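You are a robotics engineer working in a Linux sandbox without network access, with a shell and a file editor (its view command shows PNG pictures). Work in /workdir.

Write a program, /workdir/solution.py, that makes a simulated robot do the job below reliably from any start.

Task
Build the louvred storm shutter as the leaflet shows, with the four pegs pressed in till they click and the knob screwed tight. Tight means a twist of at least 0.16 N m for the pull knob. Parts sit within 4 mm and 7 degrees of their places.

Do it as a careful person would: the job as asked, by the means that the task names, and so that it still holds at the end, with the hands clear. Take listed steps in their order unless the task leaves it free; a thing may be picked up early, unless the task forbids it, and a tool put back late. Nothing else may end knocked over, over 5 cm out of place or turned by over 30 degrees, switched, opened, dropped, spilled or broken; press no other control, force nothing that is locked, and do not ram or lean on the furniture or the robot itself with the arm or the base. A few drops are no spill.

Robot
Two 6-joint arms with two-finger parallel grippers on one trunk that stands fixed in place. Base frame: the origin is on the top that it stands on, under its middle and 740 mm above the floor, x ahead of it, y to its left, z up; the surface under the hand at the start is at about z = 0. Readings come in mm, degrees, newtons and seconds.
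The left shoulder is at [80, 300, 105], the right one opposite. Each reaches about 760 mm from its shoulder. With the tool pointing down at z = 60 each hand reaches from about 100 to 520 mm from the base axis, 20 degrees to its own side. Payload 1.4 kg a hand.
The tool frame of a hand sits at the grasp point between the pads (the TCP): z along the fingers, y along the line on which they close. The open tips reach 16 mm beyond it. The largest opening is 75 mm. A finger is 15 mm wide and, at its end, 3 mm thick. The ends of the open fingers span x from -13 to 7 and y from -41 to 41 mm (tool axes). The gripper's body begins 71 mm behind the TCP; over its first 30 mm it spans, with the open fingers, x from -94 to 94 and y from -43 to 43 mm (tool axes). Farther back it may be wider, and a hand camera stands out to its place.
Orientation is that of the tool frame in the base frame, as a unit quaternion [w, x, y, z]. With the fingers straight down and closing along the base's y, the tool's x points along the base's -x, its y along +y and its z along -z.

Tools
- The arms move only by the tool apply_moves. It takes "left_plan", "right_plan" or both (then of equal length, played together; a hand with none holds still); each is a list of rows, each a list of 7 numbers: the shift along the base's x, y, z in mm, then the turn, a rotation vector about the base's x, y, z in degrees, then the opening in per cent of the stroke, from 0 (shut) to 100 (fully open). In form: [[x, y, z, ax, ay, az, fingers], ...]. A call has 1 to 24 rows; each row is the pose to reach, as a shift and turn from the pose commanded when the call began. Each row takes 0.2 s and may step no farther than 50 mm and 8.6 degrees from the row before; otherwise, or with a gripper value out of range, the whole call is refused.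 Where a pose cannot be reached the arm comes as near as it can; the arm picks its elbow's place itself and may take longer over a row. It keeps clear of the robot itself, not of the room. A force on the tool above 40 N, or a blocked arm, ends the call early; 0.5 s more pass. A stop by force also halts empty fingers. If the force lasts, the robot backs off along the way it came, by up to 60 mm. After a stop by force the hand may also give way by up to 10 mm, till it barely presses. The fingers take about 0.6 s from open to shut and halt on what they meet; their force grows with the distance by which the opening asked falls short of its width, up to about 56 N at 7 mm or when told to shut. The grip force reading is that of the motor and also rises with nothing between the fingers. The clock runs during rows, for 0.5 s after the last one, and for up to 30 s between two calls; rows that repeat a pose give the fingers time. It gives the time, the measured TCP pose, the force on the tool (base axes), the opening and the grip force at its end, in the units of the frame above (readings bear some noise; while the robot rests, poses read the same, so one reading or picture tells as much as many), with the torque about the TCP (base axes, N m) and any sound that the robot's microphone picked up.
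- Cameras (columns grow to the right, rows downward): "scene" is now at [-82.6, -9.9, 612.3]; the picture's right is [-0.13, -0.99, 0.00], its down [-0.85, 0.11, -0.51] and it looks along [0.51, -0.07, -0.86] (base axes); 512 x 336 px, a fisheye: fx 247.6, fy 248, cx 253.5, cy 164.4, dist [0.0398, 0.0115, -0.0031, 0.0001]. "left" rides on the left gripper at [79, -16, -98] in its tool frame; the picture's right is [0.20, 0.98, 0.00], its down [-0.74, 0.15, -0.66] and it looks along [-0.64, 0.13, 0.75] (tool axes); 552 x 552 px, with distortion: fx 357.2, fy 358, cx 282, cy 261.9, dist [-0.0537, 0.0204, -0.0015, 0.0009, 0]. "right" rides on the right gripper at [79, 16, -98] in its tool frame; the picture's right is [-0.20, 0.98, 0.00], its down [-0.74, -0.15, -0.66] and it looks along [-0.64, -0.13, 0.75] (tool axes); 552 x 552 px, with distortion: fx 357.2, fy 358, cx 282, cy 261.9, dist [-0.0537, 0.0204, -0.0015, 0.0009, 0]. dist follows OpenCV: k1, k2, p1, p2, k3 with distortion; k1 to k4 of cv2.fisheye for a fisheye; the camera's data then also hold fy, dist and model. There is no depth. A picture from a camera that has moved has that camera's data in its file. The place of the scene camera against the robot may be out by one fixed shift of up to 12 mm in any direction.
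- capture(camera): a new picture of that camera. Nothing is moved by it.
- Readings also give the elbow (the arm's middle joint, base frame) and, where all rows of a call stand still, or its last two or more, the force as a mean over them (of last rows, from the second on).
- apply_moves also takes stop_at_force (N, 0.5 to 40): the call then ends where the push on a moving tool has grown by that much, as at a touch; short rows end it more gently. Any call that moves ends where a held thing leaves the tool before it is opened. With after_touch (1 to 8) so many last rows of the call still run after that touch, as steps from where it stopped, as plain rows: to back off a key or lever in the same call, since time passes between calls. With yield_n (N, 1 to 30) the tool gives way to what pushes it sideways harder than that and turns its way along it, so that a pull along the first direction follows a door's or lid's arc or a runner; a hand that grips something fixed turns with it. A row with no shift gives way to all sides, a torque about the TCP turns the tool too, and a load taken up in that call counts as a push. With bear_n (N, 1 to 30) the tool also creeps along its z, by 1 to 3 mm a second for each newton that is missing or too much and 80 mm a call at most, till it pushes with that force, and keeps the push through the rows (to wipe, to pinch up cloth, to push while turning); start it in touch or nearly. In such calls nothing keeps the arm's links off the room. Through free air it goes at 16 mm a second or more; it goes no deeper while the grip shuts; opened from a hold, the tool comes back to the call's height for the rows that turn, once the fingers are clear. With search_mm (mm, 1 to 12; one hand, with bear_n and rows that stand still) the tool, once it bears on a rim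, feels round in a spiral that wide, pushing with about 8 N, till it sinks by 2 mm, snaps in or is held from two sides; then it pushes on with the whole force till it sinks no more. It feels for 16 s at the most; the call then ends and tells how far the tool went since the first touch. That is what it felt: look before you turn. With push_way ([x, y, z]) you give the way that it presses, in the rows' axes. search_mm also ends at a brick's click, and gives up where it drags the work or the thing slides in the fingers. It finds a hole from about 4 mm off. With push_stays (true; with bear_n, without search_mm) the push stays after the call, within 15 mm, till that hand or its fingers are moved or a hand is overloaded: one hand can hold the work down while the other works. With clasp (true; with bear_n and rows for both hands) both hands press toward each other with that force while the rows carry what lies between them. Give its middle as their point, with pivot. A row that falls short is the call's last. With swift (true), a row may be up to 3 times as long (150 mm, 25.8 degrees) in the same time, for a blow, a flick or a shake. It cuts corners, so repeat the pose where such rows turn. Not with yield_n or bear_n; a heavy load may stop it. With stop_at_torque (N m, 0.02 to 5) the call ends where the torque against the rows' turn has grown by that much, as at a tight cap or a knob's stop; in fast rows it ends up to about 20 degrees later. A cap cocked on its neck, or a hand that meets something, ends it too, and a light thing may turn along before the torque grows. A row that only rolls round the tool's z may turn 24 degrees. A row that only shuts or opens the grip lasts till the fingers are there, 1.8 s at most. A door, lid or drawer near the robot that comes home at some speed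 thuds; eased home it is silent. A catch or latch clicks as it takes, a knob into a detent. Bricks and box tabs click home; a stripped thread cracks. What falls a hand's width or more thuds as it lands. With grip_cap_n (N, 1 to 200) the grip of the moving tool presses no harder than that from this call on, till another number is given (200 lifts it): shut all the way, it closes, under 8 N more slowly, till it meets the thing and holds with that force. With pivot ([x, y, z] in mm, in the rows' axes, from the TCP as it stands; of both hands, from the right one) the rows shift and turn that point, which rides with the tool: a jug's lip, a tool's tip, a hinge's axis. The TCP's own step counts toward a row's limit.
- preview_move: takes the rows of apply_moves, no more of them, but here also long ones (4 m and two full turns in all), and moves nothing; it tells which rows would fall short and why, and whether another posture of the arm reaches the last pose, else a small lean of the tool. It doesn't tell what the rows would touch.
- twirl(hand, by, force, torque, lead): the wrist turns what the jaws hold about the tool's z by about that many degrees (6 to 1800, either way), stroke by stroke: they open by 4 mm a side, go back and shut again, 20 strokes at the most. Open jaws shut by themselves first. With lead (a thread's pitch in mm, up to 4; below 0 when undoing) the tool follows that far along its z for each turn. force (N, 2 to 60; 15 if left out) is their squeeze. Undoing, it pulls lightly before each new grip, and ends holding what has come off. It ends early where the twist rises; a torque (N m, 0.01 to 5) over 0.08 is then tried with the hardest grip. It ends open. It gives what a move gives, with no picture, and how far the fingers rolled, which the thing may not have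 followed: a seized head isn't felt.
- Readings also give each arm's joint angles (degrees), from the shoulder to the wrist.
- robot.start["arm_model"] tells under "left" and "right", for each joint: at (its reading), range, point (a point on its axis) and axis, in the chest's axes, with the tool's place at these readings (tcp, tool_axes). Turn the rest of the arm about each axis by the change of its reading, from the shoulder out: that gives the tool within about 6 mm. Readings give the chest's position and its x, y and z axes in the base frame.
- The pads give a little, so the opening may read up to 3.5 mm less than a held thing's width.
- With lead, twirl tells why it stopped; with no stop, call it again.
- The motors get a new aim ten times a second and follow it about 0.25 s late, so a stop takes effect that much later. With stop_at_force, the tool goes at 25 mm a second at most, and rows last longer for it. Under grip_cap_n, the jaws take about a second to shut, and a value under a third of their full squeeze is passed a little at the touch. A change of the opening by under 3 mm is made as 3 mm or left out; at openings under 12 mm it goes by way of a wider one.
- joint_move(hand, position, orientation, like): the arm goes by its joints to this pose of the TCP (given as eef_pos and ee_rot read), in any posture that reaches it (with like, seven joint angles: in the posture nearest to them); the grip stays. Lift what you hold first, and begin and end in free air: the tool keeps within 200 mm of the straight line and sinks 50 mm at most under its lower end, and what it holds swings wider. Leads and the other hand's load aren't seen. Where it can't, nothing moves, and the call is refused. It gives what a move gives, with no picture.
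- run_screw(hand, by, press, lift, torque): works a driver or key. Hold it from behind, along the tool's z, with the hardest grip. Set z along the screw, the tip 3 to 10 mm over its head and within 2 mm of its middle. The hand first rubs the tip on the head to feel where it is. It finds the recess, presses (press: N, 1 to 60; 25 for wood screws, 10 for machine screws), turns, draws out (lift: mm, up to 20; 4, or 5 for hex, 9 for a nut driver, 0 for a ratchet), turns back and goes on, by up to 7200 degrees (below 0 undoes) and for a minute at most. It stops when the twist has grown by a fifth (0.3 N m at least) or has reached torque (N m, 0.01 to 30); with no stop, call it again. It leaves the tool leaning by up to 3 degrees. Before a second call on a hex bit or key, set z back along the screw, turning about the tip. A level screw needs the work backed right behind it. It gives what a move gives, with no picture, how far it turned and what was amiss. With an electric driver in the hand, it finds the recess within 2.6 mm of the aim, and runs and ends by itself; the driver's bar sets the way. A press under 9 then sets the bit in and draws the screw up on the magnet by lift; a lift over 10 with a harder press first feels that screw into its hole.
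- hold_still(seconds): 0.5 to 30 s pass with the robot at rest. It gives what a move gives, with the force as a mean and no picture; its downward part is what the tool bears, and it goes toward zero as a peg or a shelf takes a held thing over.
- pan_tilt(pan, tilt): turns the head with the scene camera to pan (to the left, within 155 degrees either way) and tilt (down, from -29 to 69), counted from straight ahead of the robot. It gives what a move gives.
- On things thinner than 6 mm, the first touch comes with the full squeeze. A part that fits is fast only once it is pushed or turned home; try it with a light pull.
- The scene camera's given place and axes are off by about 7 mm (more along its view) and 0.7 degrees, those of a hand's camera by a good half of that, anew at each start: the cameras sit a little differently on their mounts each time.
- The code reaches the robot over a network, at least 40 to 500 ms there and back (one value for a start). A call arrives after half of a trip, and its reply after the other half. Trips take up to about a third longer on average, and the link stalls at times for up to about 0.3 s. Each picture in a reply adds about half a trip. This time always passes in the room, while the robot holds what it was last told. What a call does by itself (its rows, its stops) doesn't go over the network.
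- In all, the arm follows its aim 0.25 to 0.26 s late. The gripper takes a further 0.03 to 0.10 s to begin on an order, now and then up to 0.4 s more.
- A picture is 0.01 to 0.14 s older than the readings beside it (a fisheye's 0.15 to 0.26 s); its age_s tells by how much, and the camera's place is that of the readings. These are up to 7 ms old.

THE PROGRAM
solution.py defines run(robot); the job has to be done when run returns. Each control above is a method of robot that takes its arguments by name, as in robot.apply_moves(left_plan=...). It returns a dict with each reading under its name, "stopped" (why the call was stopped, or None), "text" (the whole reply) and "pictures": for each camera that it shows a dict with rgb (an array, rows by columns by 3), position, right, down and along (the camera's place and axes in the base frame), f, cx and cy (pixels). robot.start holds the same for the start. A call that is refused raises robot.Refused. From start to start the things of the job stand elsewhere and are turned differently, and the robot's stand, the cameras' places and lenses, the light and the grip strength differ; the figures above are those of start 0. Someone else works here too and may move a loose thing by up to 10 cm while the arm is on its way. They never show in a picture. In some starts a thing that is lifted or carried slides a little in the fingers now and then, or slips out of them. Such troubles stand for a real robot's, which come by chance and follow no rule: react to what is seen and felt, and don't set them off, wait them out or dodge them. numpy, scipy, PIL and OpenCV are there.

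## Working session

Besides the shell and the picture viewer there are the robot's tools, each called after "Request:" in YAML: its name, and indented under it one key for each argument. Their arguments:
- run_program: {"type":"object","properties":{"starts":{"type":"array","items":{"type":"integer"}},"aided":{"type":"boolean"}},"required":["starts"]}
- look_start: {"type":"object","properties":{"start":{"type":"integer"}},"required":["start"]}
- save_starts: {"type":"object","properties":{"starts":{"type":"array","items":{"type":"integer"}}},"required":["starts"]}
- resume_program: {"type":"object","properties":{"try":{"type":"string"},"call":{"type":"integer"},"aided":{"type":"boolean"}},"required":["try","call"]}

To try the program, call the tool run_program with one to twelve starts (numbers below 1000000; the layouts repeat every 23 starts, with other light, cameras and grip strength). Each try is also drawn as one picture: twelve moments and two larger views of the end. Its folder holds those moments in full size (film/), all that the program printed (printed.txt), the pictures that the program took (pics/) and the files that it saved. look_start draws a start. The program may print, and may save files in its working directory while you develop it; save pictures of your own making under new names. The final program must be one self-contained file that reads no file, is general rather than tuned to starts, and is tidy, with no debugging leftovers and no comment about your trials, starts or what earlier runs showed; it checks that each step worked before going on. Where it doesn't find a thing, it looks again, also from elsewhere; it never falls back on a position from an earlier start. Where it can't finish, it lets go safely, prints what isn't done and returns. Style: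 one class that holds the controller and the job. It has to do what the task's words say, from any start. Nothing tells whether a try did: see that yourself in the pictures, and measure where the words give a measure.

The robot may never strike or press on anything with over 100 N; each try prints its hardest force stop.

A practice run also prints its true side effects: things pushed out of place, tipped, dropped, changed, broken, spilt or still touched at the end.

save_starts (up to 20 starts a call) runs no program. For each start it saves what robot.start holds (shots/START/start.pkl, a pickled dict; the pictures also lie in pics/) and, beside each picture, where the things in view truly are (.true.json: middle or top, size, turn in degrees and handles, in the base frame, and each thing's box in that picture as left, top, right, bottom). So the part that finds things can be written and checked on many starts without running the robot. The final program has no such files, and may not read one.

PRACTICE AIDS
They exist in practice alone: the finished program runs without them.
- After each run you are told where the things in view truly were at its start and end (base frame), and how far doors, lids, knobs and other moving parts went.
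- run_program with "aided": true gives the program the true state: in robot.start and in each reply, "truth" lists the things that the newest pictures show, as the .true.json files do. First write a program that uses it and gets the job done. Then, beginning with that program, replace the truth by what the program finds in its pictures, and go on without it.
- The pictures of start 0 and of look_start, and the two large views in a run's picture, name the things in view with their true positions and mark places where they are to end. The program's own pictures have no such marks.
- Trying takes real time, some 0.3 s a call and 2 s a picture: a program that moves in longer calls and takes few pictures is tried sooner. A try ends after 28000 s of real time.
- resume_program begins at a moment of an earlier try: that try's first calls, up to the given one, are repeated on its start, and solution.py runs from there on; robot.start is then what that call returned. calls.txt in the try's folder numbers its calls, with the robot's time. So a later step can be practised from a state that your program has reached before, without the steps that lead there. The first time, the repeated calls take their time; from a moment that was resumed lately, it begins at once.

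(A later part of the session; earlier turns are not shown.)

```bash
cd /workdir/dev; cat p4_arm.py p5_motion.py
```

```text
# ---------------------------------------------------------------- what is known of an arm and of the room

FINGER_BALLS = np.array(
    [[x, r, z, r] for x, z, r in (
        (5.3, 13.6, 1.4), (1.2, 13.6, 1.4), (-3.4, 13.6, 1.4), (4.6, 7, 2.1), (-2, 7, 2.1), (-9, 7, 1.8), (4, 0, 2.7),
        (-6, 0, 2.5), (-15, 0, 2), (3.3, -9, 3.5), (-10, -9, 3.1), (-22.5, -9, 2.8), (1.2, -20, 5.5), (-14, -20, 4.5),
        (-31, -21, 4), (-1.5, -32, 8), (-22, -32, 6), (-44, -35, 5.5), (-4.5, -46, 11), (-28, -46, 9), (-57, -45, 7),
        (-6, -58, 13), (-35, -58, 11), (-71, -54, 9))] + [[-89, y, -57, 5] for y in (7, 18)])
BODY_BALLS = np.array([[x, y, -87, 17] for x in (-16, -47, -78) for y in (-28, 0, 28)]
                      + [[-44, 0, z, 38] for z in (-118, -145, -172)]
                      + [[15, 4, -117, 11], [48, 10, -112, 11], [86, 17, -107, 19]], float)
TOOL_BALLS = 2 * len(FINGER_BALLS) + len(BODY_BALLS)
LINK_BALLS = [(4, 3, 0.5, 36), (4, 3, 1, 38), (3, 2, 0.2, 34), (3, 2, 0.4, 34), (3, 2, 0.6, 36), (3, 2, 0.8, 42),
              (3, 2, 1, 50), (2, 1, 0.25, 42), (2, 1, 0.5, 40), (2, 1, 0.75, 40), (2, 1, 1, 48)]


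def gravity_torques(hand, q):
    """The torque (N m) that the arm's weight puts on each joint."""
    T, points, axes = arm_chain(hand, q)
    centres = np.vstack([(points[1:4] + points[2:5]) / 2, points[4], apply(T, [0, 0, -110])])
    weights = np.triu(np.ones((6, 5)), -1) * [1.2, 1.0, 0.45, 0.4, 0.9] * -9.81e-3
    moments = weights @ centres - weights.sum(1)[:, None] * points
    return (cross(moments, Z) * axes).sum(1)


def tool_balls(hand, width, T):
    """Balls (x, y, z, radius) that fill the gripper at the pose T."""
    finger = FINGER_BALLS + [0, width / 2, 0, 0]
    balls = np.vstack([finger, finger * [1, -1, 1, 1], BODY_BALLS * [1, -SIDE[hand], 1, 1]])
    balls[:, :3] = apply(T, balls[:, :3])
    return balls


def steepest(T):
    """The steepest way up for a tool at T in the plane of its pads."""
    return unit(Z - T[:3, 1] * T[2, 1])


def between(balls, others):
    """The least gap between two sets of balls."""
    return float((cdist(balls[:, :3], others[:, :3]) - balls[:, 3:] - others[:, 3]).min())


class Thing:
    """Something on the bench: its shape, where it is taken to be, and whether a hand's camera saw it there."""

    def __init__(self, shape, pose):
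        self.shape, self.pose, self.sure, self.score = shape, pose, False, 0.0

    def lowest(self):
        return apply(self.pose, self.shape.corners)[:, 2].min()

    def bounds(self):
        return apply(self.pose, self.shape.boxes.reshape(-1, 3))

    def doubt(self, mm):
        """The covariance of its pose if its points may be off by about so much, but not off the bench."""
        squares = self.shape.corners ** 2
        levers = np.sqrt((squares.sum(1)[:, None] - squares).max(0))
        doubt = spread(self.pose, mm, np.minimum(np.degrees(0.6 * mm / levers), 12 if self.shape.round else 3))
        if self.lowest() < 1.5 and self.shape.round:
            doubt[2, 2] = 0.1
        return doubt

    def ground(self):
        """Lifts each end that seems sunk into the bench."""
        heights = apply(self.pose, self.shape.corners)[:, 2]
        ahead, behind = (min(heights[self.shape.corners[:, 0] * s > 0].min(), 0) for s in (1, -1))
        tilt = cross(self.pose[:3, 0], Z) * math.degrees((behind - ahead) / (2 * self.shape.radius))
        self.pose = nudged(self.pose, np.append(np.zeros(3), tilt))
        self.pose[2, 3] -= min(self.lowest(), 0)


class Arm:
    """An arm's readings, command and load, with running estimates of its friction and of its errors.

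    The errors are the state of a Kalman filter, six numbers each: joint offsets, a share of them that
    changes with posture, the joints' give under gravity, the step of the base and the step of the tool.
    """
    SPREADS = np.array([[1.5] * 6, [0.12] * 6, [0.01, 0.08, 0.08, 0.25, 0.3, 0.1], [10, 10, 5, 1, 1, 1],
                        [1, 1, 1, 0.3, 0.3, 0.3]])
    FRICTION = np.array([0.46, 0.45, 1.0, 1.45, 1.25, 1.0])
    SAG = np.array([0, -0.17, -0.17, 0, 0, 0])
    STIFFNESS = np.array([80.0, 80.0, 80.0, 10.0, 10.0, 10.0])
    BACKLASH = np.array([0.18, 0.06, 0.04, 0.06, 0.08, 0.06])

    def __init__(self, hand):
        self.hand, self.mount = hand, nominal_mount(hand)
        self.errors, self.doubt = np.zeros((5, 6)), np.diag(self.SPREADS.ravel() ** 2)
        self.errors[2, 3:5] = 0.55
        self.base = self.tool = np.eye(4)
        self.q = self.aim = self.load = self.hold = self.grasp = None
        self.way, self.extra_lag = np.zeros(6), np.zeros((2, 6))
        self.width = self.opening = 75.0
        self.aim_known, self.barred, self.views = False, [], []

    def read(self, q, width):
        moved = np.abs(q - (q if self.q is None else self.q)).sum()
        if moved > 0.3:
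            keep = np.ones((5, 6))
            keep[1] = 0.8 * math.exp(-moved / 60)
            self.errors *= keep
            self.doubt *= np.outer(keep, keep)
            self.doubt += np.diag(((1 - keep ** 2) * self.SPREADS ** 2).ravel())
        self.q, self.width = q, width
        self.carry()

    def carry(self):
        if self.load:
            self.load.pose = self.pose() @ self.hold

    def bend(self, q):
        offset, drift, give = self.errors[:3]
        return offset + drift + give * gravity_torques(self.hand, q + offset) - self.BACKLASH * self.way

    def pose(self):
        return self.base @ forward(self.hand, self.q + self.bend(self.q)) @ self.tool

    def joints(self, T, rough=False):
        """The readings at which the tool truly has this pose; rough ones can be had for an array of poses."""
        q = joints_for(self.hand, inverse(self.base) @ T @ inverse(self.tool))
        return q - (self.errors[0] if rough or np.isnan(q).any() else self.bend(q - self.errors[0]))

    def slopes(self, point):
        """The step, about this point, that the tool makes for one unit of each error."""
        T = self.pose()
        J = jacobian(self.hand, self.q + self.errors[0])
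        return carried(point - T[:3, 3]) @ np.hstack([
            J, J, J * gravity_torques(self.hand, self.q), carried(T[:3, 3] - arm_base(self.hand)),
            np.kron(np.eye(2), T[:3, :3])])

    def correct(self, change):
        self.errors += change.reshape(5, 6)
        self.base = nudged(shift(arm_base(self.hand)), self.errors[3]) @ shift(-arm_base(self.hand))
        self.tool = nudged(np.eye(4), self.errors[4])
        self.carry()

    def lag(self, q, way):
        """By how much each joint's command has to lead it when it turns that way."""
        friction = self.FRICTION + [0, 0.115 * abs(gravity_torques(self.hand, q)[1]), 0, 0, 0, 0]
        return self.SAG + way * (friction + np.where(way > 0, *self.extra_lag))

    def learn_lag(self, goal, moving):
        short = np.clip((goal - self.q) * self.way, -0.4, 0.4) * moving
        self.extra_lag += 0.55 * short * np.array([self.way > 0, self.way < 0])
        self.extra_lag = np.clip(self.extra_lag, -0.6 * self.FRICTION, 0.9 * self.FRICTION)

    def balls(self, q, width, load=None):
        """Balls (x, y, z, radius) that fill the gripper, the arm and, last, the load (shape, pose in hand)."""
        T, points, _ = arm_chain(self.hand, q + self.errors[0] + self.errors[1])
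        balls = [tool_balls(self.hand, width, T @ self.tool),
                 [[*(points[a] + (points[b] - points[a]) * f), r] for a, b, f, r in LINK_BALLS]]
        if load:
            outline = apply(T @ self.tool @ load[1], load[0].points[::1 + len(load[0].points) // 30])
            balls.append(np.column_stack([outline, np.zeros(len(outline))]))
        balls = np.vstack(balls)
        balls[:, :3] = apply(self.base, balls[:, :3])
        return balls

    def cargo(self):
        return self.load and (self.load.shape, self.hold)


class Room:
    """The obstacles that one arm has to mind: boxes round things, the bench, and balls of the other arm."""

    def __init__(self, arm, things, balls=None, margin=0.0):
        boxes = [(inverse(thing.pose), low, high) for thing in things for low, high in thing.shape.boxes]
        self.axes = np.vstack([T[:3, :3] for T, _, _ in boxes]).T
        self.middles = np.concatenate([(low + high) / 2 - T[:3, 3] for T, low, high in boxes])
        self.halves = np.concatenate([(high - low) / 2 for _, low, high in boxes])
        self.arm, self.other, self.margin = arm, balls, margin

    def distances(self, points):
        """From each point to the nearest box; below zero within one."""
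        beyond = (np.abs(points @ self.axes - self.middles) - self.halves).reshape(len(points), -1, 3)
        return (np.sqrt((np.maximum(beyond, 0) ** 2).sum(2)) + np.minimum(beyond.max(2), 0)).min(1)

    def clearance(self, q, width, load=None):
        """The least gap round the arm at these joint angles; the fingertips may brush the bench."""
        balls = self.arm.balls(q, width, load)
        arm_end = TOOL_BALLS + len(LINK_BALLS)
        own, moving = balls[arm_end - 3:arm_end], np.delete(balls, range(TOOL_BALLS, arm_end), 0)
        free = np.delete(balls, [arm_end - 2, arm_end - 1], 0)
        heights, fingers = free[:, 2] - free[:, 3], 2 * len(FINGER_BALLS)
        gap = min((self.distances(free[:, :3]) - free[:, 3]).min(), 4 * (heights[:fingers].min() + 2),
                  heights[fingers:].min(), between(moving, own))
        return gap if self.other is None else min(gap, between(balls, self.other) - self.margin)


# ---------------------------------------------------------------- the controller and the job

class Setback(Exception):
    """A step did not work out; the job takes stock and has another go."""


class Place:
    """Where a part is taken or let go, with its equivalent poses there."""

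    def __init__(self, kind, pose):
        if kind.round and abs(pose[2, 2]) < 0.9:
            lying = min(kind.rests, key=lambda rest: abs(rest[2, 2]))
            pose = pose_of(pose[:3, 3], Z, unit(pose[:3, 2] * [1, 1, 0]) * lying[2, 0] + lying[2, 2] * Z)
        elif kind.round:
            pose = pose_of(pose[:3, 3], X, pose[2, 2] * Z)
        self.kind, self.pose, self.poses = kind, pose, pose @ kind.turns

    def away(self, T):
        """The shift by which a tool at T lifts the part away: out of a slot or hole, or else backwards too."""
        if self.kind is SLAT:
            return 60 * steepest(T)
        return 40 * Z if self.pose[2, 3] > COMB_TOP else 30 * (Z - T[:3, 2])


class Seat(Place):
    """Where a part belongs (home); it is let go so many millimetres short of that."""

    def __init__(self, name, kind, home, up, short, lift):
        super().__init__(kind, shift(up * short) @ home)
        self.name, self.home, self.up, self.lift, self.part, self.done = name, home, up, lift, None, False

    def away(self, T):
        return self.up * self.lift

    def misfit(self):
        """The step from home to where its part is, in the axes of the part."""
        pose = max(inverse(self.home) @ self.part.pose @ self.kind.turns, key=np.trace)
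        step = gap(np.eye(4), pose)
        return step * [1, 1, 1, 1, 1, not self.kind.round]


class ShutterBuilder:
    """Finds the parts, moves the arms and builds the shutter."""

    def __init__(self, robot):
        self.robot, self.random = robot, np.random.default_rng(0)
        self.arms = [Arm(hand) for hand in HANDS]
        self.things, self.seats, self.guard = [Thing(TRUNK, np.eye(4))], [], Room(None, [Thing(GUARDED, np.eye(4))])
        self.frame, self.bench = None, np.ones(MAP.shape[:2], bool)
        self.balances, self.grippers, self.slots, self.lost = {}, {}, [], set()
        self.outlooks, self.mirages = itertools.cycle([(0, 0), (-20, -55), (15, 0), (0, -55), (-20, 0)]), []
        self.scene_error, self.clicked = 0.0, False
        self.take_readings(robot.start)

    # ------------------------------------------------------------ moving

    def take_readings(self, reply):
        for arm in self.arms:
            arm.read(np.delete(reply[arm.hand + "_joint angles"], 2), reply[arm.hand + "_width"])
        self.clicked |= "snap" in reply["text"] or "click" in reply["text"]
        return reply

    def other(self, arm):
        return self.arms[arm is self.arms[0]]

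    def reset_aim(self, arm):
        """Makes the arm's command known exactly, by sending it to where it is."""
        arm.aim = forward(arm.hand, arm.q + arm.lag(arm.q, np.zeros(6)))
        x, y, z, w = Rotation.from_matrix(arm.aim[:3, :3]).as_quat().tolist()
        try:
            self.take_readings(self.robot.joint_move(hand=arm.hand, position=arm.aim[:3, 3].tolist(),
                                                     orientation=[w, x, y, z], like=np.insert(arm.q, 2, 0).tolist()))
            arm.aim_known = True
        except self.robot.Refused:
            pass

    def play(self, arm, aims, **options):
        """Commands these joint angles, one set a row, and gives the last reply."""
        poses = [forward(arm.hand, q) for q in aims]
        while poses:
            steps = [gap(arm.aim, T) for T in poses[:24]]
            steps = list(itertools.takewhile(lambda step: length(step[3:]) < 110, steps))
            rows = [[*step.tolist(), arm.opening / 0.75] for step in steps]
            reply = self.take_readings(self.robot.apply_moves(**{arm.hand + "_plan": rows}, **options))
            arm.aim, poses = poses[len(rows) - 1], poses[len(rows):]
            if reply["stopped"] or "out of reach" in reply["text"]:
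                arm.aim, arm.aim_known = forward(arm.hand, arm.q), False
                arm.barred.append(arm.q)
                raise Setback(f"the {arm.hand} arm was stopped: {reply['stopped'] or 'out of reach'}")
        return reply

    def sweep(self, arm, aims, pace=1.0, **options):
        """Eases the command along these joint angles; at pace 1 the rows are as long as they may be."""
        aims = [joints_for(arm.hand, arm.aim), *aims]
        fine = np.vstack([aims[0]] + [np.linspace(a, b, int(np.abs(b - a).max() / 2) + 2)[1:]
                                      for a, b in zip(aims, aims[1:])])
        poses = [forward(arm.hand, q) for q in fine]
        sizes = [max(length(step[:3]) / 44, length(step[3:]) / 7) for step in map(gap, poses, poses[1:])]
        progress = np.cumsum([0, *np.maximum(sizes, np.abs(np.diff(fine, axis=0)).max(1) / 9) + 1e-6])
        t = np.linspace(0, 1, math.ceil(1.5 * progress[-1] / pace) + 1)[1:]
        at = progress[-1] * np.append(t * t * (3 - 2 * t), 1)
        return self.play(arm, np.column_stack([np.interp(at, progress, column) for column in fine.T]), **options)

    def follow(self, arm, path, pace=1.0, free=True):
        """Takes the joints through the path, each commanded ahead by its friction; a slow move takes that up first."""
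        aims, last = [], arm.q
        lead = joints_for(arm.hand, arm.aim) - arm.q
        for q in path:
            moving = np.abs(q - last) > 0.07
            arm.way = np.where(moving, np.sign(q - last), arm.way)
            lead = np.where(moving, arm.lag(q, arm.way), lead)
            if pace < 0.35 and not aims:
                aims.append(last + lead)
            last = np.where(moving, q, last)
            aims.append(last + lead)
        reply = self.sweep(arm, aims, pace)
        if free:
            arm.learn_lag(path[-1], moving)
        return reply

    def glide(self, arm, goal, pace=0.3, free=True):
        """Takes the tool along a straight line."""
        start = arm.pose()
        step = gap(start, goal)
        count = math.ceil(max(length(step[:3]) / 4, length(step[3:]) / 1.5, 1))
        path = [arm.joints(nudged(start, step * (n + 1) / count)) for n in range(count)]
        if min(map(joint_room, path)) < min(1.0, joint_room(arm.q) - 1):
            raise Setback(f"the {arm.hand} arm cannot reach")
        return self.follow(arm, path, pace, free)

    def rise(self, arm, step):
        self.glide(arm, shift(step) @ arm.pose(), 0.4, free=False)

    def settle(self, arm, goal, tolerance=0.8):
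        """Brings the tool to within so many millimetres of the goal; a degree counts as three of them."""
        for _ in range(6):
            step = gap(arm.pose(), goal)
            if max(length(step[:3]), 3 * length(step[3:])) < tolerance:
                return True
            self.glide(arm, goal, 0.5)
        return False

    def grip(self, arm, opening, **options):
        """Sets the fingers' opening (mm), with the joints' commands slack so that the arm stays put."""
        arm.opening = opening
        self.play(arm, [arm.q + arm.lag(arm.q, np.zeros(6))] * 4, **options)

    # ------------------------------------------------------------ finding ways

    def room(self, arm, without=(), margin=None):
        """What the arm has to mind; the other arm counts only if a margin round it is given."""
        other, without = self.other(arm), [*without, *(each.load for each in self.arms)]
        balls = None if margin is None else other.balls(other.q, other.width, other.cargo())
        return Room(arm, [thing for thing in self.things if thing not in without], balls, margin)

    def balks(self, arm, path, opening):
        """For each leg of a path: whether the robot would hold the arm back there, to keep clear of itself."""
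        rows, count = [[0.0] * 7], 24 // len(path)
        for a, b in zip([arm.q, *path], path):
            for q in np.linspace(a, b, count + 1)[1:]:
                step = gap(arm.aim, forward(arm.hand, q + arm.lag(q, np.sign(b - a))))
                rotvec = min(step[3:], step[3:] - 360 * unit(step[3:]), key=lambda v: length(v - rows[-1][3:6]))
                rows.append([*step[:3].tolist(), *rotvec.tolist(), opening / 0.75])
        try:
            text = self.robot.preview_move(**{arm.hand + "_plan": rows[1:]})["text"]
        except self.robot.Refused:
            text = ""
        short = re.search(r"short: row ([\d, ]+).*would meet", text)
        return np.isin(range(len(path)), [(int(row) - 1) // count for row in short[1].split(",")] if short else [])

    def route(self, arm, goal, room):
        """Joint angles that lead to the goal well clear of everything, or None."""
        width, load, ends = arm.opening if not arm.load else arm.width, arm.cargo(), (arm.q, goal)
        tight = [(forward(arm.hand, q)[:3, 3], room.clearance(q, width, load)) for q in ends]
        weights = np.array([1.0, 1.0, 0.8, 0.45, 0.4, 0.3])

        def clear(a, b):
            for q in np.linspace(a, b, int(np.abs((b - a) * weights).sum() / 2.5) + 2)[1:]:
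                place = forward(arm.hand, q)[:3, 3]
                if joint_room(q) < min(4, joint_room(a), joint_room(b)) - 0.5:
                    return False
                eased = [(length(place - end), end[2], clearance) for end, clearance in tight]
                if place[2] < min(110, *(z + 0.3 * far - 6 for far, z, _ in eased)):
                    return False
                if room.clearance(q, width, load) < min(30, *(gap + 0.15 * far - 4 for far, _, gap in eased)):
                    return False
            return True

        nodes = [*ends] + [q - np.array(lift) for q in ends
                           for lift in ([0, 7, 0, 0, 0, 0], [0, 18, 0, -8, 0, 0], [0, 35, -8, -20, 0, 0])]
        nodes += [np.array([q[0], -40, 115, 65, 90, roll]) for q in ends for roll in (arm.q[5], goal[5])]
        for _ in range(30):
            nodes.append(arm.q + (goal - arm.q) * self.random.uniform(size=6)
                         + self.random.normal([0, -20, 0, 0, 0, 0], [15, 15, 20, 20, 20, 20]))
        nodes = np.array(nodes[:2] + [q for q in nodes[2:] if joint_room(q) > 4])
        costs = cdist(nodes * weights, nodes * weights) + 3
        for _ in range(6):
            path = cheapest_path(costs, lambda a, b: costs[a, b] if clear(nodes[a], nodes[b]) else math.inf, 300)
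            if path is None:
                break
            barred = np.flatnonzero(self.balks(arm, nodes[path[1:]], width))
            if not len(barred):
                return nodes[path[1:]]
            costs[path[barred[0]], path[barred[0] + 1]] = math.inf
        return None

    def travel(self, arm, goal, together=False):
        """Takes the arm to these joint angles; the other arm makes way unless the two work together."""
        if joint_room(goal) < 1:
            raise Setback(f"the {arm.hand} arm cannot reach")
        if not together:
            self.make_way(arm, np.linspace(arm.q, goal, 5))
        for margin in (12,) if together else (45, 20):
            path = self.route(arm, goal, self.room(arm, margin=margin))
            if path is not None:
                break
            if not together:
                self.make_way(arm, np.linspace(arm.q, goal, 5), math.inf)
        else:
            raise Setback(f"the {arm.hand} arm finds no free way")
        self.follow(arm, path, free=arm.aim_known)
        if not arm.aim_known:
            self.reset_aim(arm)

    def make_way(self, arm, postures, near=130.0):
        """Folds the other arm out of the way if it is near this one in any of these postures."""
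        other, mine = self.other(arm), np.vstack([arm.balls(q, arm.width, arm.cargo()) for q in postures])

        def crowding(q):
            balls = other.balls(q, other.width, other.cargo())
            return np.exp(-(cdist(balls[:, :3], mine[:, :3]) - balls[:, 3:] - mine[:, 3]).min(1) / 30).sum()

        if between(mine, other.balls(other.q, other.width, other.cargo())) < near:
            goals = [np.array([azimuth, -40, 115, 65, 90, 0.0]) for azimuth in (0, -35, -70, 35)]
            for goal in sorted(goals, key=lambda q: crowding(q) + abs(q[0]) / 1000):
                path = self.route(other, goal, self.room(other, margin=30)) if crowding(goal) < 0.8 * crowding(other.q) else None
                if path is not None:
                    self.follow(other, path)
                    return

    def ease(self, arm, tools):
        """For an array of tool poses: how awkward they are by the joints' limits and the bench alone; inf if barred."""
        q = arm.joints(tools, rough=True)
        body = tool_balls(arm.hand, 30, np.eye(4))
        body = body[body[:, 2] < -50]
        height = (tools[..., 2, :3] @ body[:, :3].T + tools[..., 2, 3:] - body[:, 3]).min(-1)
        slack = np.where((height > 0) & (tools[..., 2, 2] < 0), joint_room(q), 0)
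        return np.where(slack > 4, 15 / np.maximum(slack, 1) + (q[..., 5] / 150) ** 2, np.inf)

    def effort(self, arm, room, T, aways, width):
        """How awkward it is to work at the tool pose T and to leave by these shifts; inf where it cannot be done."""
        tools = np.array([shift(away) @ T for away in (np.zeros(3), *aways)])
        awkward = self.ease(arm, tools).max()
        if awkward == math.inf:
            return math.inf
        postures = arm.joints(tools, rough=True)
        clearance = min(room.clearance(q, width) for q in postures)
        balls = np.vstack([tool_balls(arm.hand, width, forward(arm.hand, q)) for q in postures])
        guarded = (self.guard.distances(balls[:, :3]) - balls[:, 3]).min()
        if clearance < -2:
            return math.inf
        if guarded < 20 or postures[:, 2].max() > 130:
            above = np.array([postures[-1, 0], -20, 90, 70, 90, postures[-1, 5]])
            if self.balks(arm, [above, postures[-1], *postures], width)[2:].any():
                return math.inf
        awkward += 2 / (1 + clearance) if clearance > 0 else 2 - 3 * clearance
        return awkward + max(12 - guarded, 0) / 4 + sum(6 * math.exp(-length(postures[0] - q) / 20) for q in arm.barred)
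```

```bash
cd /workdir/dev; cat p6_seeing.py
```

```text
    # ------------------------------------------------------------ measuring with the hands' cameras

    def gripper(self, arm):
        key = arm.hand, round(arm.width)
        if key not in self.grippers:
            self.grippers[key] = Shape("dark", gripper_solids(*key), 2.0)
        return self.grippers[key]

    def photograph(self, arm):
        data = self.robot.capture(camera=arm.hand)["pictures"][arm.hand]
        picture = Picture(data, arm.pose() @ arm.mount, self.balances.get(arm.hand))
        self.balances[arm.hand] = picture.balance
        return picture

    def find_mount(self, arm, picture):
        """Places the camera on its gripper by the fingers' outline, the camera's place being the better known."""
        mount = picture.pose = nominal_mount(arm.hand)
        lever = carried(-mount[:3, 3])
        doubt = lever @ spread(mount, 4, 0.3) @ lever.T
        starts = np.vstack([np.zeros(3), 6 * np.eye(3), -6 * np.eye(3)])
        fits = [picture.fit(self.gripper(arm), np.eye(4), doubt, reach=30, start=shift(s)) for s in starts]
        best = max(fits, key=lambda fit: fit.count)
        best = picture.fit(self.gripper(arm), np.eye(4), doubt, reach=6, start=best.pose)
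        arm.mount = inverse(best.pose) @ mount
        picture.pose = arm.pose() @ arm.mount
        return best.count > 80

    def screens(self, picture, thing):
        """The shapes and poses of whatever may hide a part of the thing."""
        eye, near = picture.pose[:3, 3], []
        sight = unit(thing.pose[:3, 3] - eye)
        for each in self.things:
            to = each.pose[:3, 3] - eye
            if (each is not thing and each.shape not in (TRUNK, WALL, HOLDER, REST)
                    and length(cross(to, sight)) < each.shape.radius + thing.shape.radius):
                near.append((each.shape, each.pose))
        return near + [(self.gripper(arm), arm.pose()) for arm in self.arms]

    def best_fit(self, picture, thing, doubt, tries=16):
        """Fits the thing from its pose and, while that is poor, from others that the doubt allows."""
        others, scale = self.screens(picture, thing), [1, 1, 1] + [thing.shape.radius / 80] * 3
        mm = math.sqrt(np.linalg.eigvalsh(doubt * np.outer(scale, scale))[-1])
        pixels = mm * picture.K[0, 0] / length(thing.pose[:3, 3] - picture.pose[:3, 3])
        reach = min(max(2.5 * pixels, 7.0), 30.0)
        fit = picture.fit(thing.shape, thing.pose, doubt, others, reach)
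        for _ in range(min(int(pixels / 1.5), tries)):
            if fit.share > 0.8 and fit.count > thing.shape.enough:
                break
            start = nudged(thing.pose, self.random.multivariate_normal(np.zeros(6), doubt))
            fit = max(fit, picture.fit(thing.shape, thing.pose, doubt, others, reach, start), key=Fit.worth)
        return fit

    def measure(self, arm, picture, thing, doubt, share=0.55):
        """Fits the thing in a hand's picture, and divides the correction between it and the arm's errors.

        doubt is the covariance of the thing's own pose. Gives the fit, or None if the thing is not there.
        """
        slopes = arm.slopes(thing.pose[:3, 3]) * (thing is not arm.load)
        total = slopes @ arm.doubt @ slopes.T + doubt
        fit = self.best_fit(picture, thing, total)
        if thing.shape in (SLAT, STRIP) and fit.ends < 0.6:
            along, others = np.append(thing.pose[:3, 0], np.zeros(3)), self.screens(picture, thing)
            slack = np.outer(along, along) * 15 ** 2
            slid = max((picture.fit(thing.shape, thing.pose, total + slack, others, 12, nudged(fit.pose, along * mm))
                        for mm in (-27, -18, -11, -5, 5, 11, 18, 27)), key=Fit.worth)
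            if slid.ends > max(fit.ends + 0.2, 0.45) and slid.worth() > fit.worth():
                fit, doubt, total = slid, doubt + slack, total + slack
        if fit.share < share or fit.count < thing.shape.enough:
            return None
        seen = inverse(picture.pose) @ fit.pose
        for _ in range(2):
            pull = np.linalg.solve(total, gap(thing.pose, picture.pose @ seen))
            if thing is not self.frame:
                thing.pose, thing.sure = nudged(thing.pose, doubt @ pull), True
            for each in self.arms:
                if each.load is thing:
                    each.hold = inverse(each.pose()) @ thing.pose
            arm.correct(-arm.doubt @ slopes.T @ pull)
            picture.pose = arm.pose() @ arm.mount
        gain = fit.evidence @ np.linalg.inv(np.eye(6) + total @ fit.evidence)
        arm.doubt -= arm.doubt @ slopes.T @ gain @ slopes @ arm.doubt
        arm.doubt = (arm.doubt + arm.doubt.T) / 2
        return fit

    def see_frame(self, arm, picture):
        return self.measure(arm, picture, self.frame, spread(self.frame.pose, 0.15, 0.04))

    def see_load(self, arm, picture):
        """Measures how the load sits in the fingers, between whose pads it can slide and turn."""
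        T = arm.pose()
        lever = carried(arm.load.pose[:3, 3] - apply(T, PAD))
        for loose, share in ((1, 0.72), (4, 0.75), (1, 0.55), (4, 0.6)):
            doubt = spread(T, [2 * loose, 0.3, 2 * loose], [0.6 * loose ** 2, 2 * loose, 0.4])
            if self.measure(arm, picture, arm.load, lever @ doubt @ lever.T, share):
                return True
        return False

    def viewpoint(self, arm, points, distance, avoid=()):
        """Joint angles from which the hand's camera has a free view of the points, or None."""
        point = points.mean(0)
        camera = [shift(-Z * distance * far) @ turn(Y * 20) @ shift(-arm.mount[:3, 3]) for far in (1.0, 1.3, 1.7)]
        tools = combined(shift(point), fan(Z, range(0, 360, 30)), fan(Y, (-5, -20, -35, -50, -65)), DOWN,
                         fan(Z, range(0, 360, 45)), camera)
        postures, cameras = arm.joints(tools, rough=True), tools @ arm.mount
        sights, local = point - cameras[:, :3, 3], (points - cameras[:, None, :3, 3]) @ cameras[:, :3, :3]
        far, outside = np.linalg.norm(sights, axis=1), np.abs(local[..., :2] / local[..., 2:] + [0, 0.35]) - [0.65, 0.3]
        costs = (4 * far / distance + 4 * sights[:, 2] / far + np.linalg.norm(postures - arm.q, axis=1) / 100
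                 + 10 * np.maximum(outside, 0).max((1, 2)))
        for used in avoid:
            costs += 3 * np.exp(-np.linalg.norm(postures - used, axis=1) / 50)
        usable, room = np.flatnonzero(joint_room(postures) > 8), self.room(arm)
        big = [thing for thing in self.things if thing.shape in (LEAFLET, TRUNK, FRAME)]
        for n in usable[np.argsort(costs[usable])][:200]:
            if (all(thing.shape.hit(thing.pose, point - sights[n], sights[n:n + 1] / far[n])[0][0] > far[n] - 3
                    for thing in big) and room.clearance(postures[n], arm.width, arm.cargo()) > 35):
                return postures[n]
        return None

    def calibrate(self, arm):
        """Learns the camera's mount and the arm's errors from several views of the frame."""
        used, good, mounted = [], 0, False
        for distance in (300, 230, 260, 200, 330, 280, 240):
            goal = self.viewpoint(arm, self.frame.pose[None, :3, 3] + RAIL_TOP * Z, distance, used)
            if goal is None:
                continue
            used.append(goal)
            self.travel(arm, goal)
            picture = self.photograph(arm)
            mounted = mounted or self.find_mount(arm, picture)
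            good += mounted and self.see_frame(arm, picture) is not None
            if good == 3:
                return
        raise Setback(f"the {arm.hand} camera does not make out the frame")

    # ------------------------------------------------------------ finding things

    def all_of(self, kind):
        return [thing for thing in self.things if thing.shape is kind]

    def loose(self, kind):
        """The known parts of a kind that are neither in their seats nor in a hand."""
        taken = [seat.part for seat in self.seats] + [arm.load for arm in self.arms]
        return [part for part in self.all_of(kind) if part not in taken]

    def forget(self, part):
        self.things.remove(part)
        self.mirages.append(part)

    def lose(self, part):
        """Forgets a part that has to be found again before any other of its kind is used."""
        self.forget(part)
        self.lost.add(part.shape)

    def on_frame(self, point):
        return (np.abs(apply(inverse(self.frame.pose), point)[:2]) < [120, 175]).all()

    def plan_view(self, picture, colour, level):
        """A map of how surely the cells at this height show the colour where no known thing accounts for it."""
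        cells, eye = MAP + level * Z, picture.pose[:3, 3]
        pixels = picture.project(cells)
        shown = picture.shows(pixels, 1) & self.bench & (np.linalg.norm(cells - eye, axis=2) < 3 * (eye[2] - level))
        view = np.where(shown, picture.sample(picture.mask(colour), pixels), np.float32(0.15))
        marked = (view > 0.2) & (colour != "wood")
        balls = np.vstack([arm.balls(arm.q, arm.width)[0 if picture.fisheye else TOOL_BALLS:] for arm in self.arms])
        points, centres = cells[marked], balls[:, :3] - eye
        ahead = (points - eye) @ centres.T / np.linalg.norm(points - eye, axis=1)[:, None]
        covered = ((ahead > 0) & ((centres ** 2).sum(1) - ahead ** 2 < (balls[:, 3] + 3) ** 2)).any(1)
        for thing in self.things:
            if thing.shape in (LEAFLET, TRUNK):
                covered |= picture.hidden(points, [(thing.shape, thing.pose)], 0, 12 if thing.shape is LEAFLET else 35)
            elif thing.shape.colour == colour:
                covered |= picture.hidden(points, [(thing.shape, thing.pose)], -200, 4)
        view[marked] *= ~covered
        return view

    def matches(self, view, kind, rest):
        """For each cell of the map: how well the kind's outline fits there at best, and at which heading."""
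        scores, headings = np.zeros_like(view), np.zeros_like(view)
        x, y, wide, high = cv2.boundingRect(cv2.erode((view > 0.4).astype(np.uint8), np.ones((2, 2))))
        border = int(kind.radius / CELL / 2) + 10
        window = np.s_[max(y - border, 0):y + high + border, max(x - border, 0):x + wide + border]
        for yaw in np.arange(-90, 270 if kind is PEG else 90, max(2.5, 400 / kind.radius)) if wide else ():
            score = cv2.filter2D(view[window], -1, kind.footprint(turn(Z * yaw) @ rest, CELL))
            headings[window][score > scores[window]] = yaw
            scores[window] = np.maximum(scores[window], score)
        return scores, headings

    def make_out(self, arm, picture, kind, place):
        """The part that a hand's picture shows at a place on the map, on the bench or on something; or None."""
        eye, spot, trials = picture.pose[:3, 3], place[:3, 3], []
        rise, room = (eye - spot) / (eye[2] - spot[2]), Room(None, self.things)
        variants = fan(Z, range(0, 360, 60 if kind is KNOB else 360)) if kind.round else [shift(X * mm) for mm in (0, -9, 9)]
        for variant, lift, rest in itertools.product(variants, (0, 14, RAIL_TOP), kind.rests):
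            pose = place @ variant @ rest
            pose[:3, 3] += rise * (rest[2, 3] + lift - spot[2]) - Z * rest[2, 3]
            thing = Thing(kind, pose)
            doubt = thing.doubt(4 if kind.round else 7)
            doubt[:3, :3] += np.outer(rise, rise) * (8 if lift else 1) ** 2
            fit = self.best_fit(picture, thing, doubt, 3)
            afloat = lift > 0 and room.distances(apply(fit.pose, kind.points)).min() > 6
            worth = fit.worth() * (1 + fit.ends) * (1 - 0.08 * (lift > 0) - (0.4 if kind.round else 0.1) * afloat)
            trials.append((worth * (fit.count > 2.5 * kind.enough), len(trials), thing, doubt, fit))
            if min(fit.share, fit.ends) > 0.88 and trials[-1][0]:
                break
        worth, _, thing, doubt, fit = max(trials)
        if not worth or fit.share < 0.55 or not self.measure(arm, picture, thing, doubt):
            return None
        thing.ground()
        return thing

    def spot(self, picture, kind, arm=None):
        """Adds the missing things of a kind that a picture shows: roughly, or closely in one from the arm."""
        if len(self.all_of(kind)) == kind.count:
            return
        rest = kind.rests[0]
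        corners = apply(rest, kind.corners)
        level = rest[2, 3] if kind in PARTS else corners[:, 2].max()
        scores, headings = self.matches(self.plan_view(picture, "bright" if kind is RACK else kind.colour, level), kind, rest)
        for mirage in self.mirages:
            if mirage.shape is kind and not arm:
                scores[np.linalg.norm(MAP - mirage.pose[:3, 3], axis=2) < 30] *= 0.6
        for _ in range(kind.count + 3):
            cell = np.unravel_index(scores.argmax(), scores.shape)
            if scores[cell] < 0.27 or len(self.all_of(kind)) == kind.count:
                return
            place = shift(MAP[cell]) @ turn(Z * headings[cell])
            thing = self.make_out(arm, picture, kind, shift(level * Z) @ place) if arm else Thing(kind, place @ rest)
            local, margin = apply(inverse(place), MAP)[..., :2], 8 if arm else 20
            if thing is None:
                scores[np.linalg.norm(local, axis=2) < 4 + kind.radius / 6] = 0
            else:
                thing.score = scores[cell]
                scores[((local > corners.min(0)[:2] - margin) & (local < corners.max(0)[:2] + margin)).all(2)] = 0
                self.things.append(thing)

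    def overview(self):
        """A picture of the whole bench from the scene camera, with the arms raised out of its way."""
        pan, azimuth = next(self.outlooks)
        for arm in self.arms:
            if self.frame is None:
                self.follow(arm, [arm.q - [0, 20 * (arm.q[1] > 0), 0, 0, 0, 0], RAISED])
            else:
                self.travel(arm, np.append(azimuth, RAISED[1:]))
        self.robot.pan_tilt(pan=pan, tilt=56)
        self.robot.hold_still(seconds=0.5)
        data = self.robot.capture(camera="scene")["pictures"]["scene"]
        return Picture(data, pose_of(data["position"], data["right"], data["along"]))

    def find_room(self, picture):
        """Finds the bench's ends, with the wall at the right one, and the leaflet that stands at its back."""
        self.things, self.bench = self.things[:1], np.ones_like(self.bench)
        wood = self.plan_view(picture, "wood", 0)[(MAP[:, 0, 0] > 150) & (MAP[:, 0, 0] < 600)].mean(0)
        ends = MAP[0, np.convolve(wood > 0.5, np.ones(9), "same") > 4, 1]
        if len(ends) < 2:
            raise Setback("the bench is not to be seen")
        self.bench = (MAP[..., 1] > ends[0] + 10) & (MAP[..., 1] < ends[-1] - 10)
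        self.bench &= Room(None, self.things).distances(MAP.reshape(-1, 3)).reshape(self.bench.shape) > 10
        self.things.append(Thing(WALL, shift(ends[0] * Y)))
        white = (self.plan_view(picture, "white", 0) > 0.5) & (MAP[..., 0] > 380)
        white = cv2.morphologyEx(white.astype(np.uint8), cv2.MORPH_OPEN, np.ones((5, 5)))
        hulls = [cv2.convexHull(each) for each in cv2.findContours(white, cv2.RETR_EXTERNAL, cv2.CHAIN_APPROX_NONE)[0]]
        if hulls:
            columns, rows = cv2.approxPolyDP(max(hulls, key=cv2.contourArea), 5, True)[:, 0].T
            corners = MAP[rows, columns]
            a, b = max(zip(corners, np.roll(corners, -1, 0)), key=lambda edge: edge[1][1] - edge[0][1])
            if length(b - a) > 250:
                self.things.append(Thing(LEAFLET, pose_of((a + b) / 2, a - b, Z) @ turn(X * -30)))

    def find_frame(self, picture):
        """Places the frame on the bench, and gives by how much the camera has it too high."""
        self.spot(picture, FRAME)
        for frame in self.all_of(FRAME):
            rise = unit(picture.pose[:3, 3] - frame.pose[:3, 3])
            doubt = spread(frame.pose, 6, [0.5, 0.5, 3])
            doubt[:3, :3] += np.outer(rise, rise) * 15 ** 2
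            fit = self.best_fit(picture, frame, doubt)
            if fit.share > 0.4:
                self.frame, frame.pose = frame, pose_of(fit.pose[:3, 3] * [1, 1, 0], fit.pose[:3, 0], Z)
                self.things += [Thing(BATTENS, frame.pose), Thing(STUD, frame.pose)]
                return fit.pose[2, 3]
        raise Setback("the frame is not to be seen")

    def survey(self):
        """Finds the room, the frame and whatever else the scene camera shows."""
        picture = self.overview()
        if self.frame is None:
            self.find_room(picture)
            self.scene_error = self.find_frame(picture)
        picture.pose[2, 3] -= self.scene_error
        for kind in (STRIP, PEG, KNOB) + (() if self.slots else (RACK,)):
            self.spot(picture, kind)
        for kind in (BLOCK, REST):
            known = self.all_of(kind)
            self.things = [thing for thing in self.things if thing.shape is not kind]
            self.spot(picture, kind)
            if known and (known[0].sure or all(thing.score < known[0].score for thing in self.all_of(kind))):
                self.things = [thing for thing in self.things if thing.shape is not kind] + known

    def unpack(self, rack):
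        """Takes note of the single slats in the rack and of their holder."""
        self.things.remove(rack)
        self.slots = [rack.pose @ slot for slot in RACK_SLOTS]
        self.things += [Thing(HOLDER, rack.pose)] + [Thing(SLAT, slot) for slot in self.slots]

    def face(self, points, distance):
        """Points a free hand's camera at the points, from a fresh side; gives that arm, or None."""
        for arm in sorted(self.arms, key=lambda arm: length(points.mean(0) - arm_base(arm.hand))):
            goal = None if arm.load else self.viewpoint(arm, points, distance, arm.views[-2:])
            if goal is not None:
                arm.views.append(goal)
                self.travel(arm, goal)
                return arm
        return None

    def look_at(self, point, distance, target=None):
        """Looks at a point with a free hand's camera, and brings the things round it up to date."""
        arm = self.face(target.bounds() if target else point[None], distance)
        if arm is None:
            return
        picture = self.photograph(arm)
        self.see_frame(arm, picture)
        for thing in [thing for kind in (RACK, *PARTS, BLOCK, REST) for thing in self.loose(kind)]:
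            middle = thing.pose[None, :3, 3]
            plain = (picture.shows(picture.project(middle), 60)[0] and length(middle - point) < 200
                     and not picture.hidden(middle + 5 * Z, self.screens(picture, thing), 12, 3)[0])
            if thing is target or plain and (thing.shape.round or thing.shape in (BLOCK, REST)):
                vague = thing.shape in (STRIP, PEG, KNOB) and not thing.sure
                if not vague and self.measure(arm, picture, thing, thing.doubt(3 if thing.sure else 8)):
                    if thing.shape is RACK:
                        self.unpack(thing)
                elif thing.shape not in (BLOCK, REST):
                    self.forget(thing)
        for kind in PARTS if self.slots else PARTS[1:]:
            self.spot(picture, kind, arm)
        for slat in [Thing(SLAT, slot) for slot in self.slots]:
            if (len(self.all_of(SLAT)) < SLAT.count and all(length(gap(slat.pose, each.pose)[:3]) > 15 for each in self.all_of(SLAT))
                    and self.measure(arm, picture, slat, slat.doubt(3))):
                self.things.append(slat)

    def seek(self, kind):
        """Looks for a missing part: where one was last, then from above, then close up all over the bench."""
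        known = len(self.loose(kind))
        points = [point + 10 * Z for point in MAP[60:380:95, 50::100][self.bench[60:380:95, 50::100]]]
        last = next((part for part in reversed(self.mirages) if part.shape is kind), self.frame)
        near = last.pose[:3, 3] * [1, 1, 0] + 10 * Z
        for point in [near, None, near + RAIL_TOP * Z, *sorted(points, key=lambda point: length(point - near))]:
            if point is None:
                self.survey()
            else:
                self.look_at(point, 280)
            if len(self.loose(kind)) > known:
                return
        raise Setback(f"a {kind.name} is nowhere to be seen")
```

```bash
cd /workdir/dev; cat p7_job.py
```

```text
    # ------------------------------------------------------------ planning how a part gets to its seat

    def tools_at(self, place, grasp):
        """The tool poses for a grasp at a place; a round part is only ever held with level jaws."""
        tools = place.poses @ grasp.pose
        return tools[np.abs(tools[:, 2, 1]) < 0.13] if place.kind.round else tools

    def best_tool(self, arm, room, place, grasp):
        """The easiest tool pose for a grasp at a place: (effort, pose)."""
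        tools, best = self.tools_at(place, grasp), (math.inf, None)
        awkward = self.ease(arm, tools)
        for n in np.argsort(awkward):
            if awkward[n] >= best[0]:
                break
            T = tools[n]
            if isinstance(place, Seat):
                effort = self.effort(arm, room, T, [place.away(T)], grasp.width + 6)
            else:
                effort = self.effort(arm, room, T, [place.away(T), -55 * T[:3, 2]], grasp.opening)
            best = min(best, (effort, T), key=lambda option: option[0])
        return best

    def free_places(self, part, count, drop=1):
        """Places picked at random where the part can be let go just over the bench, well apart from everything."""
        kind, places = part.shape, []
        room = Room(None, [thing for thing in self.things if thing is not part])
        outline = kind.points[::1 + len(kind.points) // 40]
        for _ in range(15 * count):
            row, column = self.random.integers([100, 0], [330, MAP.shape[1]])
            rest = kind.rests[0] if kind.round else kind.rests[self.random.integers(len(kind.rests))]
            pose = shift(MAP[row, column] + drop * Z) @ turn(Z * self.random.uniform(0, 360)) @ rest
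            reach = min(length(pose[:3, 3] - arm_base(hand)) for hand in HANDS)
            if (250 < reach < 480 and length(pose[:3, 3]) > 200
                    and self.bench[row, np.clip(column + np.array([-90, 90]), 0, MAP.shape[1] - 1)].all()
                    and room.distances(apply(pose, outline)).min() > 35):
                places.append(Place(kind, pose))
                if len(places) == count:
                    break
        return places

    def meeting(self, kind, giver, given, taker, taken):
        """How one hand can offer its part to the other: (effort, the giver's tool pose, the taker's grasp)."""
        random, options = np.random.default_rng(1), []
        offers = random_turns(3000, random)
        offers[:, :3, 3] = random.uniform([200, -130, 140], [400, 130, 220], (3000, 3))
        slack = np.minimum(*(joint_room(giver.joints(offers @ shift(-back * Z), rough=True)) for back in (0, 50)))
        offers, slack = offers[slack > 10], slack[slack > 10]
        fingers = tool_balls(giver.hand, given.opening, given.pose)
        for pose in kind.turns @ taken.pose:
            if between(fingers, tool_balls(taker.hand, taken.opening + 6, pose)) > 22:
                tools = offers @ inverse(given.pose) @ pose
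                both = np.minimum.reduce([slack] + [joint_room(taker.joints(tools @ shift(-back * Z), rough=True))
                                                    for back in (0, 60)])
                options += [(20 / both[n], offers[n], tools[n], pose) for n in np.flatnonzero(both > 10)]
        rooms = [self.room(arm, self.loose(kind)) for arm in (giver, taker)]
        for effort, offer, tool, pose in sorted(options, key=lambda option: option[0])[:40]:
            giving, taking = giver.joints(offer, rough=True), taker.joints(tool, rough=True)
            if (rooms[0].clearance(giving, given.width, (kind, inverse(given.pose))) > 35
                    and rooms[1].clearance(taking, taken.opening) > 35
                    and between(giver.balls(giving, given.opening), taker.balls(taking, taken.opening + 6)) > 20):
                return effort, offer, Grasp(pose, taken.width, taken.cost, taken.final)
        return math.inf, None, None

    def plan(self, part, seat, relays, drop):
        """The cheapest chain of holds (arm, grasp) and places from where the part is to its seat: (cost, chain)."""
        kind = part.shape
        holder = next((arm for arm in self.arms if arm.load is part), None)
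        places = [Place(kind, part.pose), seat, *self.free_places(part, relays, drop)]
        holds = [(holder, Grasp(inverse(holder.hold), holder.grasp.width, 0, holder.grasp.final))] if holder else []
        holds += itertools.product(self.arms, kind.grasps)
        nodes, rooms = places + holds, {arm: self.room(arm, [part]) for arm in self.arms}
        poses, spots = np.array([place.poses for place in places]), np.array([place.pose[:3, 3] for place in places])
        detours = (cdist(spots, spots[:2]).sum(1) - length(spots[1] - spots[0])) / 500
        costs = np.full((len(nodes), len(nodes)), np.inf)
        for n, (arm, grasp) in enumerate(holds, len(places)):
            tools = poses @ grasp.pose
            usable = (tools[..., 2, 2] < 0) & ((np.abs(tools[..., 2, 1]) < 0.13) | (not kind.round))
            awkward = np.full(usable.shape, np.inf)
            awkward[usable] = self.ease(arm, tools[usable])
            costs[:len(places), n] = awkward.min(1) + grasp.cost
            costs[n, :len(places)] = awkward.min(1) + detours + 3
            costs[n, 1] = awkward[1].min() if grasp.final else np.inf
            for m, (taker, taken) in enumerate(holds, len(places)):
                if taker is not arm and not kind.round:
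                    costs[n, m] = 5 + taken.cost + 6 * (kind is STRIP and taken.final)
        if holder:
            costs[0], costs[:, len(places)] = np.inf, np.inf
            costs[0, len(places)] = 0.01

        def checked_cost(a, b):
            if min(a, b) >= len(places):
                return costs[a, b] + self.meeting(kind, *nodes[a], *nodes[b])[0]
            if a == 0 and holder:
                return costs[a, b]
            place, (arm, grasp) = nodes[min(a, b)], nodes[max(a, b)]
            effort = self.best_tool(arm, rooms[arm], place, grasp)[0]
            return effort + (grasp.cost if a < b else 0 if place is seat else detours[b] + 3)

        path = cheapest_path(costs, checked_cost, 500)
        if path is None:
            return math.inf, []
        return sum(costs[edge] for edge in zip(path, path[1:])), [nodes[n] for n in path]

    def best_plan(self, parts, seat):
        """The part that gets to the seat most easily, and its chain; places on the bench are tried if need be."""
        options = []
        for relays, drop in ((0, 1), (120, 1), (400, 1), (400, 8)):
            options += [(*self.plan(part, seat, relays, drop), part) for part in parts]
            cost, chain, part = min(options, key=lambda option: option[0])
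            if cost < (math.inf if relays else 12 if seat.kind is SLAT else 7):
                return part, chain
        for part in parts:
            part.sure = False
        if len(self.all_of(seat.kind)) < seat.kind.count:
            self.lost.add(seat.kind)
        raise Setback(f"no hand can bring a {seat.kind.name} to its seat")

    # ------------------------------------------------------------ taking, passing on and putting down

    def close_on(self, arm, part, grasp):
        """Shuts the fingers on the part, which comes to lie square between the pads."""
        self.grip(arm, 0)
        if not grasp.width - 4.5 < arm.width < grasp.width + 3:
            print('  closed to', arm.width)
            self.grip(arm, grasp.opening)
            part.sure = False
            raise Setback(f"the {arm.hand} hand missed the {part.shape.name}")
        hold = inverse(arm.pose()) @ part.pose
        hold = max(hold @ part.shape.turns, key=lambda T: np.trace(T[:3, :3] @ grasp.pose[:3, :3]))
        across = hold[:3, :3] @ grasp.pose[:3, 1].round()
        if arm.width < np.ptp(part.shape.corners @ grasp.pose[:3, 1].round()) + 0.8:
            hold = shift(PAD) @ turn(np.degrees(cross(across, Y))) @ shift(-PAD) @ hold
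        hold[1, 3] = inverse(grasp.pose)[1, 3]
        arm.load, arm.hold, arm.grasp = part, hold, grasp
        arm.carry()

    def let_go(self, arm, opening):
        arm.load = None
        self.grip(arm, opening)

    def reach_for(self, arm, part, T, together=False):
        """Brings the open fingers round the part; their pose T follows it as it is seen from ever nearer."""
        self.travel(arm, arm.joints(T @ shift(-60 * Z)), together)
        for mm, standoff, pace in ((3, 25, 0.6), (1, 0, 0.3)):
            before = part.pose
            if not self.measure(arm, self.photograph(arm), part, part.doubt(mm), 0.7 if together else 0.55) and not together:
                part.sure = False
                raise Setback(f"the {part.shape.name} is not where it was")
            step = gap(before, part.pose) * ([1, 1, 1, 0, 0, 1] if part.shape.round else 1)
            T = nudged(before, step) @ inverse(before) @ T
            self.glide(arm, T @ shift(-standoff * Z), pace)
        if length(gap(arm.pose(), T)[:3]) > 7:
            arm.barred.append(arm.q)
            part.sure = False
            raise Setback(f"something is in the way of the {arm.hand} hand")
        self.settle(arm, T, 1.0)

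    def pick(self, arm, part, grasp):
        place = Place(part.shape, part.pose)
        part.pose, arm.opening = place.pose, grasp.opening
        self.reach_for(arm, part, self.best_tool(arm, self.room(arm, [part]), place, grasp)[1])
        self.close_on(arm, part, grasp)
        self.rise(arm, place.away(arm.pose()))
        self.see_load(arm, self.photograph(arm))

    def put_down(self, arm, place):
        part, grasp = arm.load, Grasp(inverse(arm.hold), arm.grasp.width)
        T = self.best_tool(arm, self.room(arm), place, grasp)[1]
        goal = T @ arm.hold
        self.travel(arm, arm.joints(shift(0.7 * place.away(T)) @ T))
        self.see_load(arm, self.photograph(arm))
        T = goal @ inverse(arm.hold)
        T[2, 3] -= min(apply(T, TIP_CORNERS)[:, 2].min(), 0) + 1
        self.glide(arm, T, 0.25, free=False)
        self.let_go(arm, grasp.opening)
        part.pose, part.sure = shift(-Z * part.lowest()) @ part.pose, False
        self.glide(arm, arm.pose() @ shift(-55 * Z), 0.5)
        self.measure(arm, self.photograph(arm), part, part.doubt(3), 0.7)
        part.ground()

    def set_aside(self, arm):
        """Lets go of the load just over a free spot of the bench, as near to lying as the hand can hold it."""
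        part, room, poses = arm.load, self.room(arm), random_turns(6000, self.random)
        poses[:, :3, 3] = self.random.choice([place.pose[:3, 3] for place in self.free_places(part, 60)], len(poses))
        poses[:, 2, 3] = 4 - (poses[:, 2, :3] @ part.shape.corners.T).min(1)
        tools = poses @ inverse(arm.hold)
        for T in tools[np.argsort(poses[:, 2, 3] + self.ease(arm, tools))[:200]]:
            if (self.effort(arm, room, T, [60 * Z], arm.grasp.opening) < 5
                    and room.clearance(arm.joints(T), arm.width, arm.cargo()) > 2):
                self.travel(arm, arm.joints(shift(60 * Z) @ T))
                self.glide(arm, T, free=False)
                self.let_go(arm, arm.grasp.opening)
                self.lose(part)
                self.rise(arm, 60 * Z)
                return

    def hand_over(self, giver, taken):
        taker, part = self.other(giver), giver.load
        given = Grasp(inverse(giver.hold), giver.grasp.width)
        _, offer, taken = self.meeting(part.shape, giver, given, taker, taken)
        self.travel(giver, giver.joints(offer))
        self.grip(giver, 0)
        self.see_load(giver, self.photograph(giver))
        taker.opening = taken.opening + 6
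        self.reach_for(taker, part, part.pose @ taken.pose, together=True)
        self.close_on(taker, part, taken)
        self.let_go(giver, given.opening + 2)
        self.glide(giver, giver.pose() @ shift(-50 * Z), 0.6)
        self.see_load(taker, self.photograph(taker))

    def candidates(self, kind):
        """Loose parts of a kind that a hand's camera has seen closely; it looks for one if there is none."""
        for _ in range(kind.count + 4):
            if kind is SLAT and not self.slots:
                racks = self.all_of(RACK)
                self.look_at(racks[0].pose[:3, 3] + 40 * Z, 280, racks[0]) if racks else self.survey()
                continue
            parts = [part for part in self.loose(kind) if self.on_frame(part.pose[:3, 3])] or self.loose(kind)
            parts = sorted(parts, key=lambda part: (part.lowest() > 3, part.pose[1, 3]))[:1 if kind is SLAT else None]
            unsure = [part for part in parts if not part.sure]
            if not parts or kind in self.lost:
                self.lost.discard(kind)
                self.seek(kind)
            elif unsure:
                self.look_at(unsure[0].pose[:3, 3], 200 if kind.round else 290, unsure[0])
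                if unsure[0] in self.things and not unsure[0].sure:
                    self.forget(unsure[0])
            else:
                return parts
        raise Setback(f"no {kind.name} is to be made out")

    def fetch(self, seat):
        """Gets a part for the seat into a hand that can put it there: (arm, the part's pose on letting go)."""
        for _ in range(8):
            holder = next((arm for arm in self.arms if arm.load), None)
            part, chain = self.best_plan([holder.load] if holder else self.candidates(seat.kind), seat)
            if not holder:
                self.pick(chain[1][0], part, chain[1][1])
            elif chain[2] is seat:
                return holder, self.best_tool(holder, self.room(holder), seat, chain[1][1])[1] @ holder.hold
            elif isinstance(chain[2], Place):
                self.put_down(holder, chain[2])
            else:
                self.hand_over(holder, chain[2][1])
        raise Setback(f"the {seat.kind.name} does not come to hand as it should")
```

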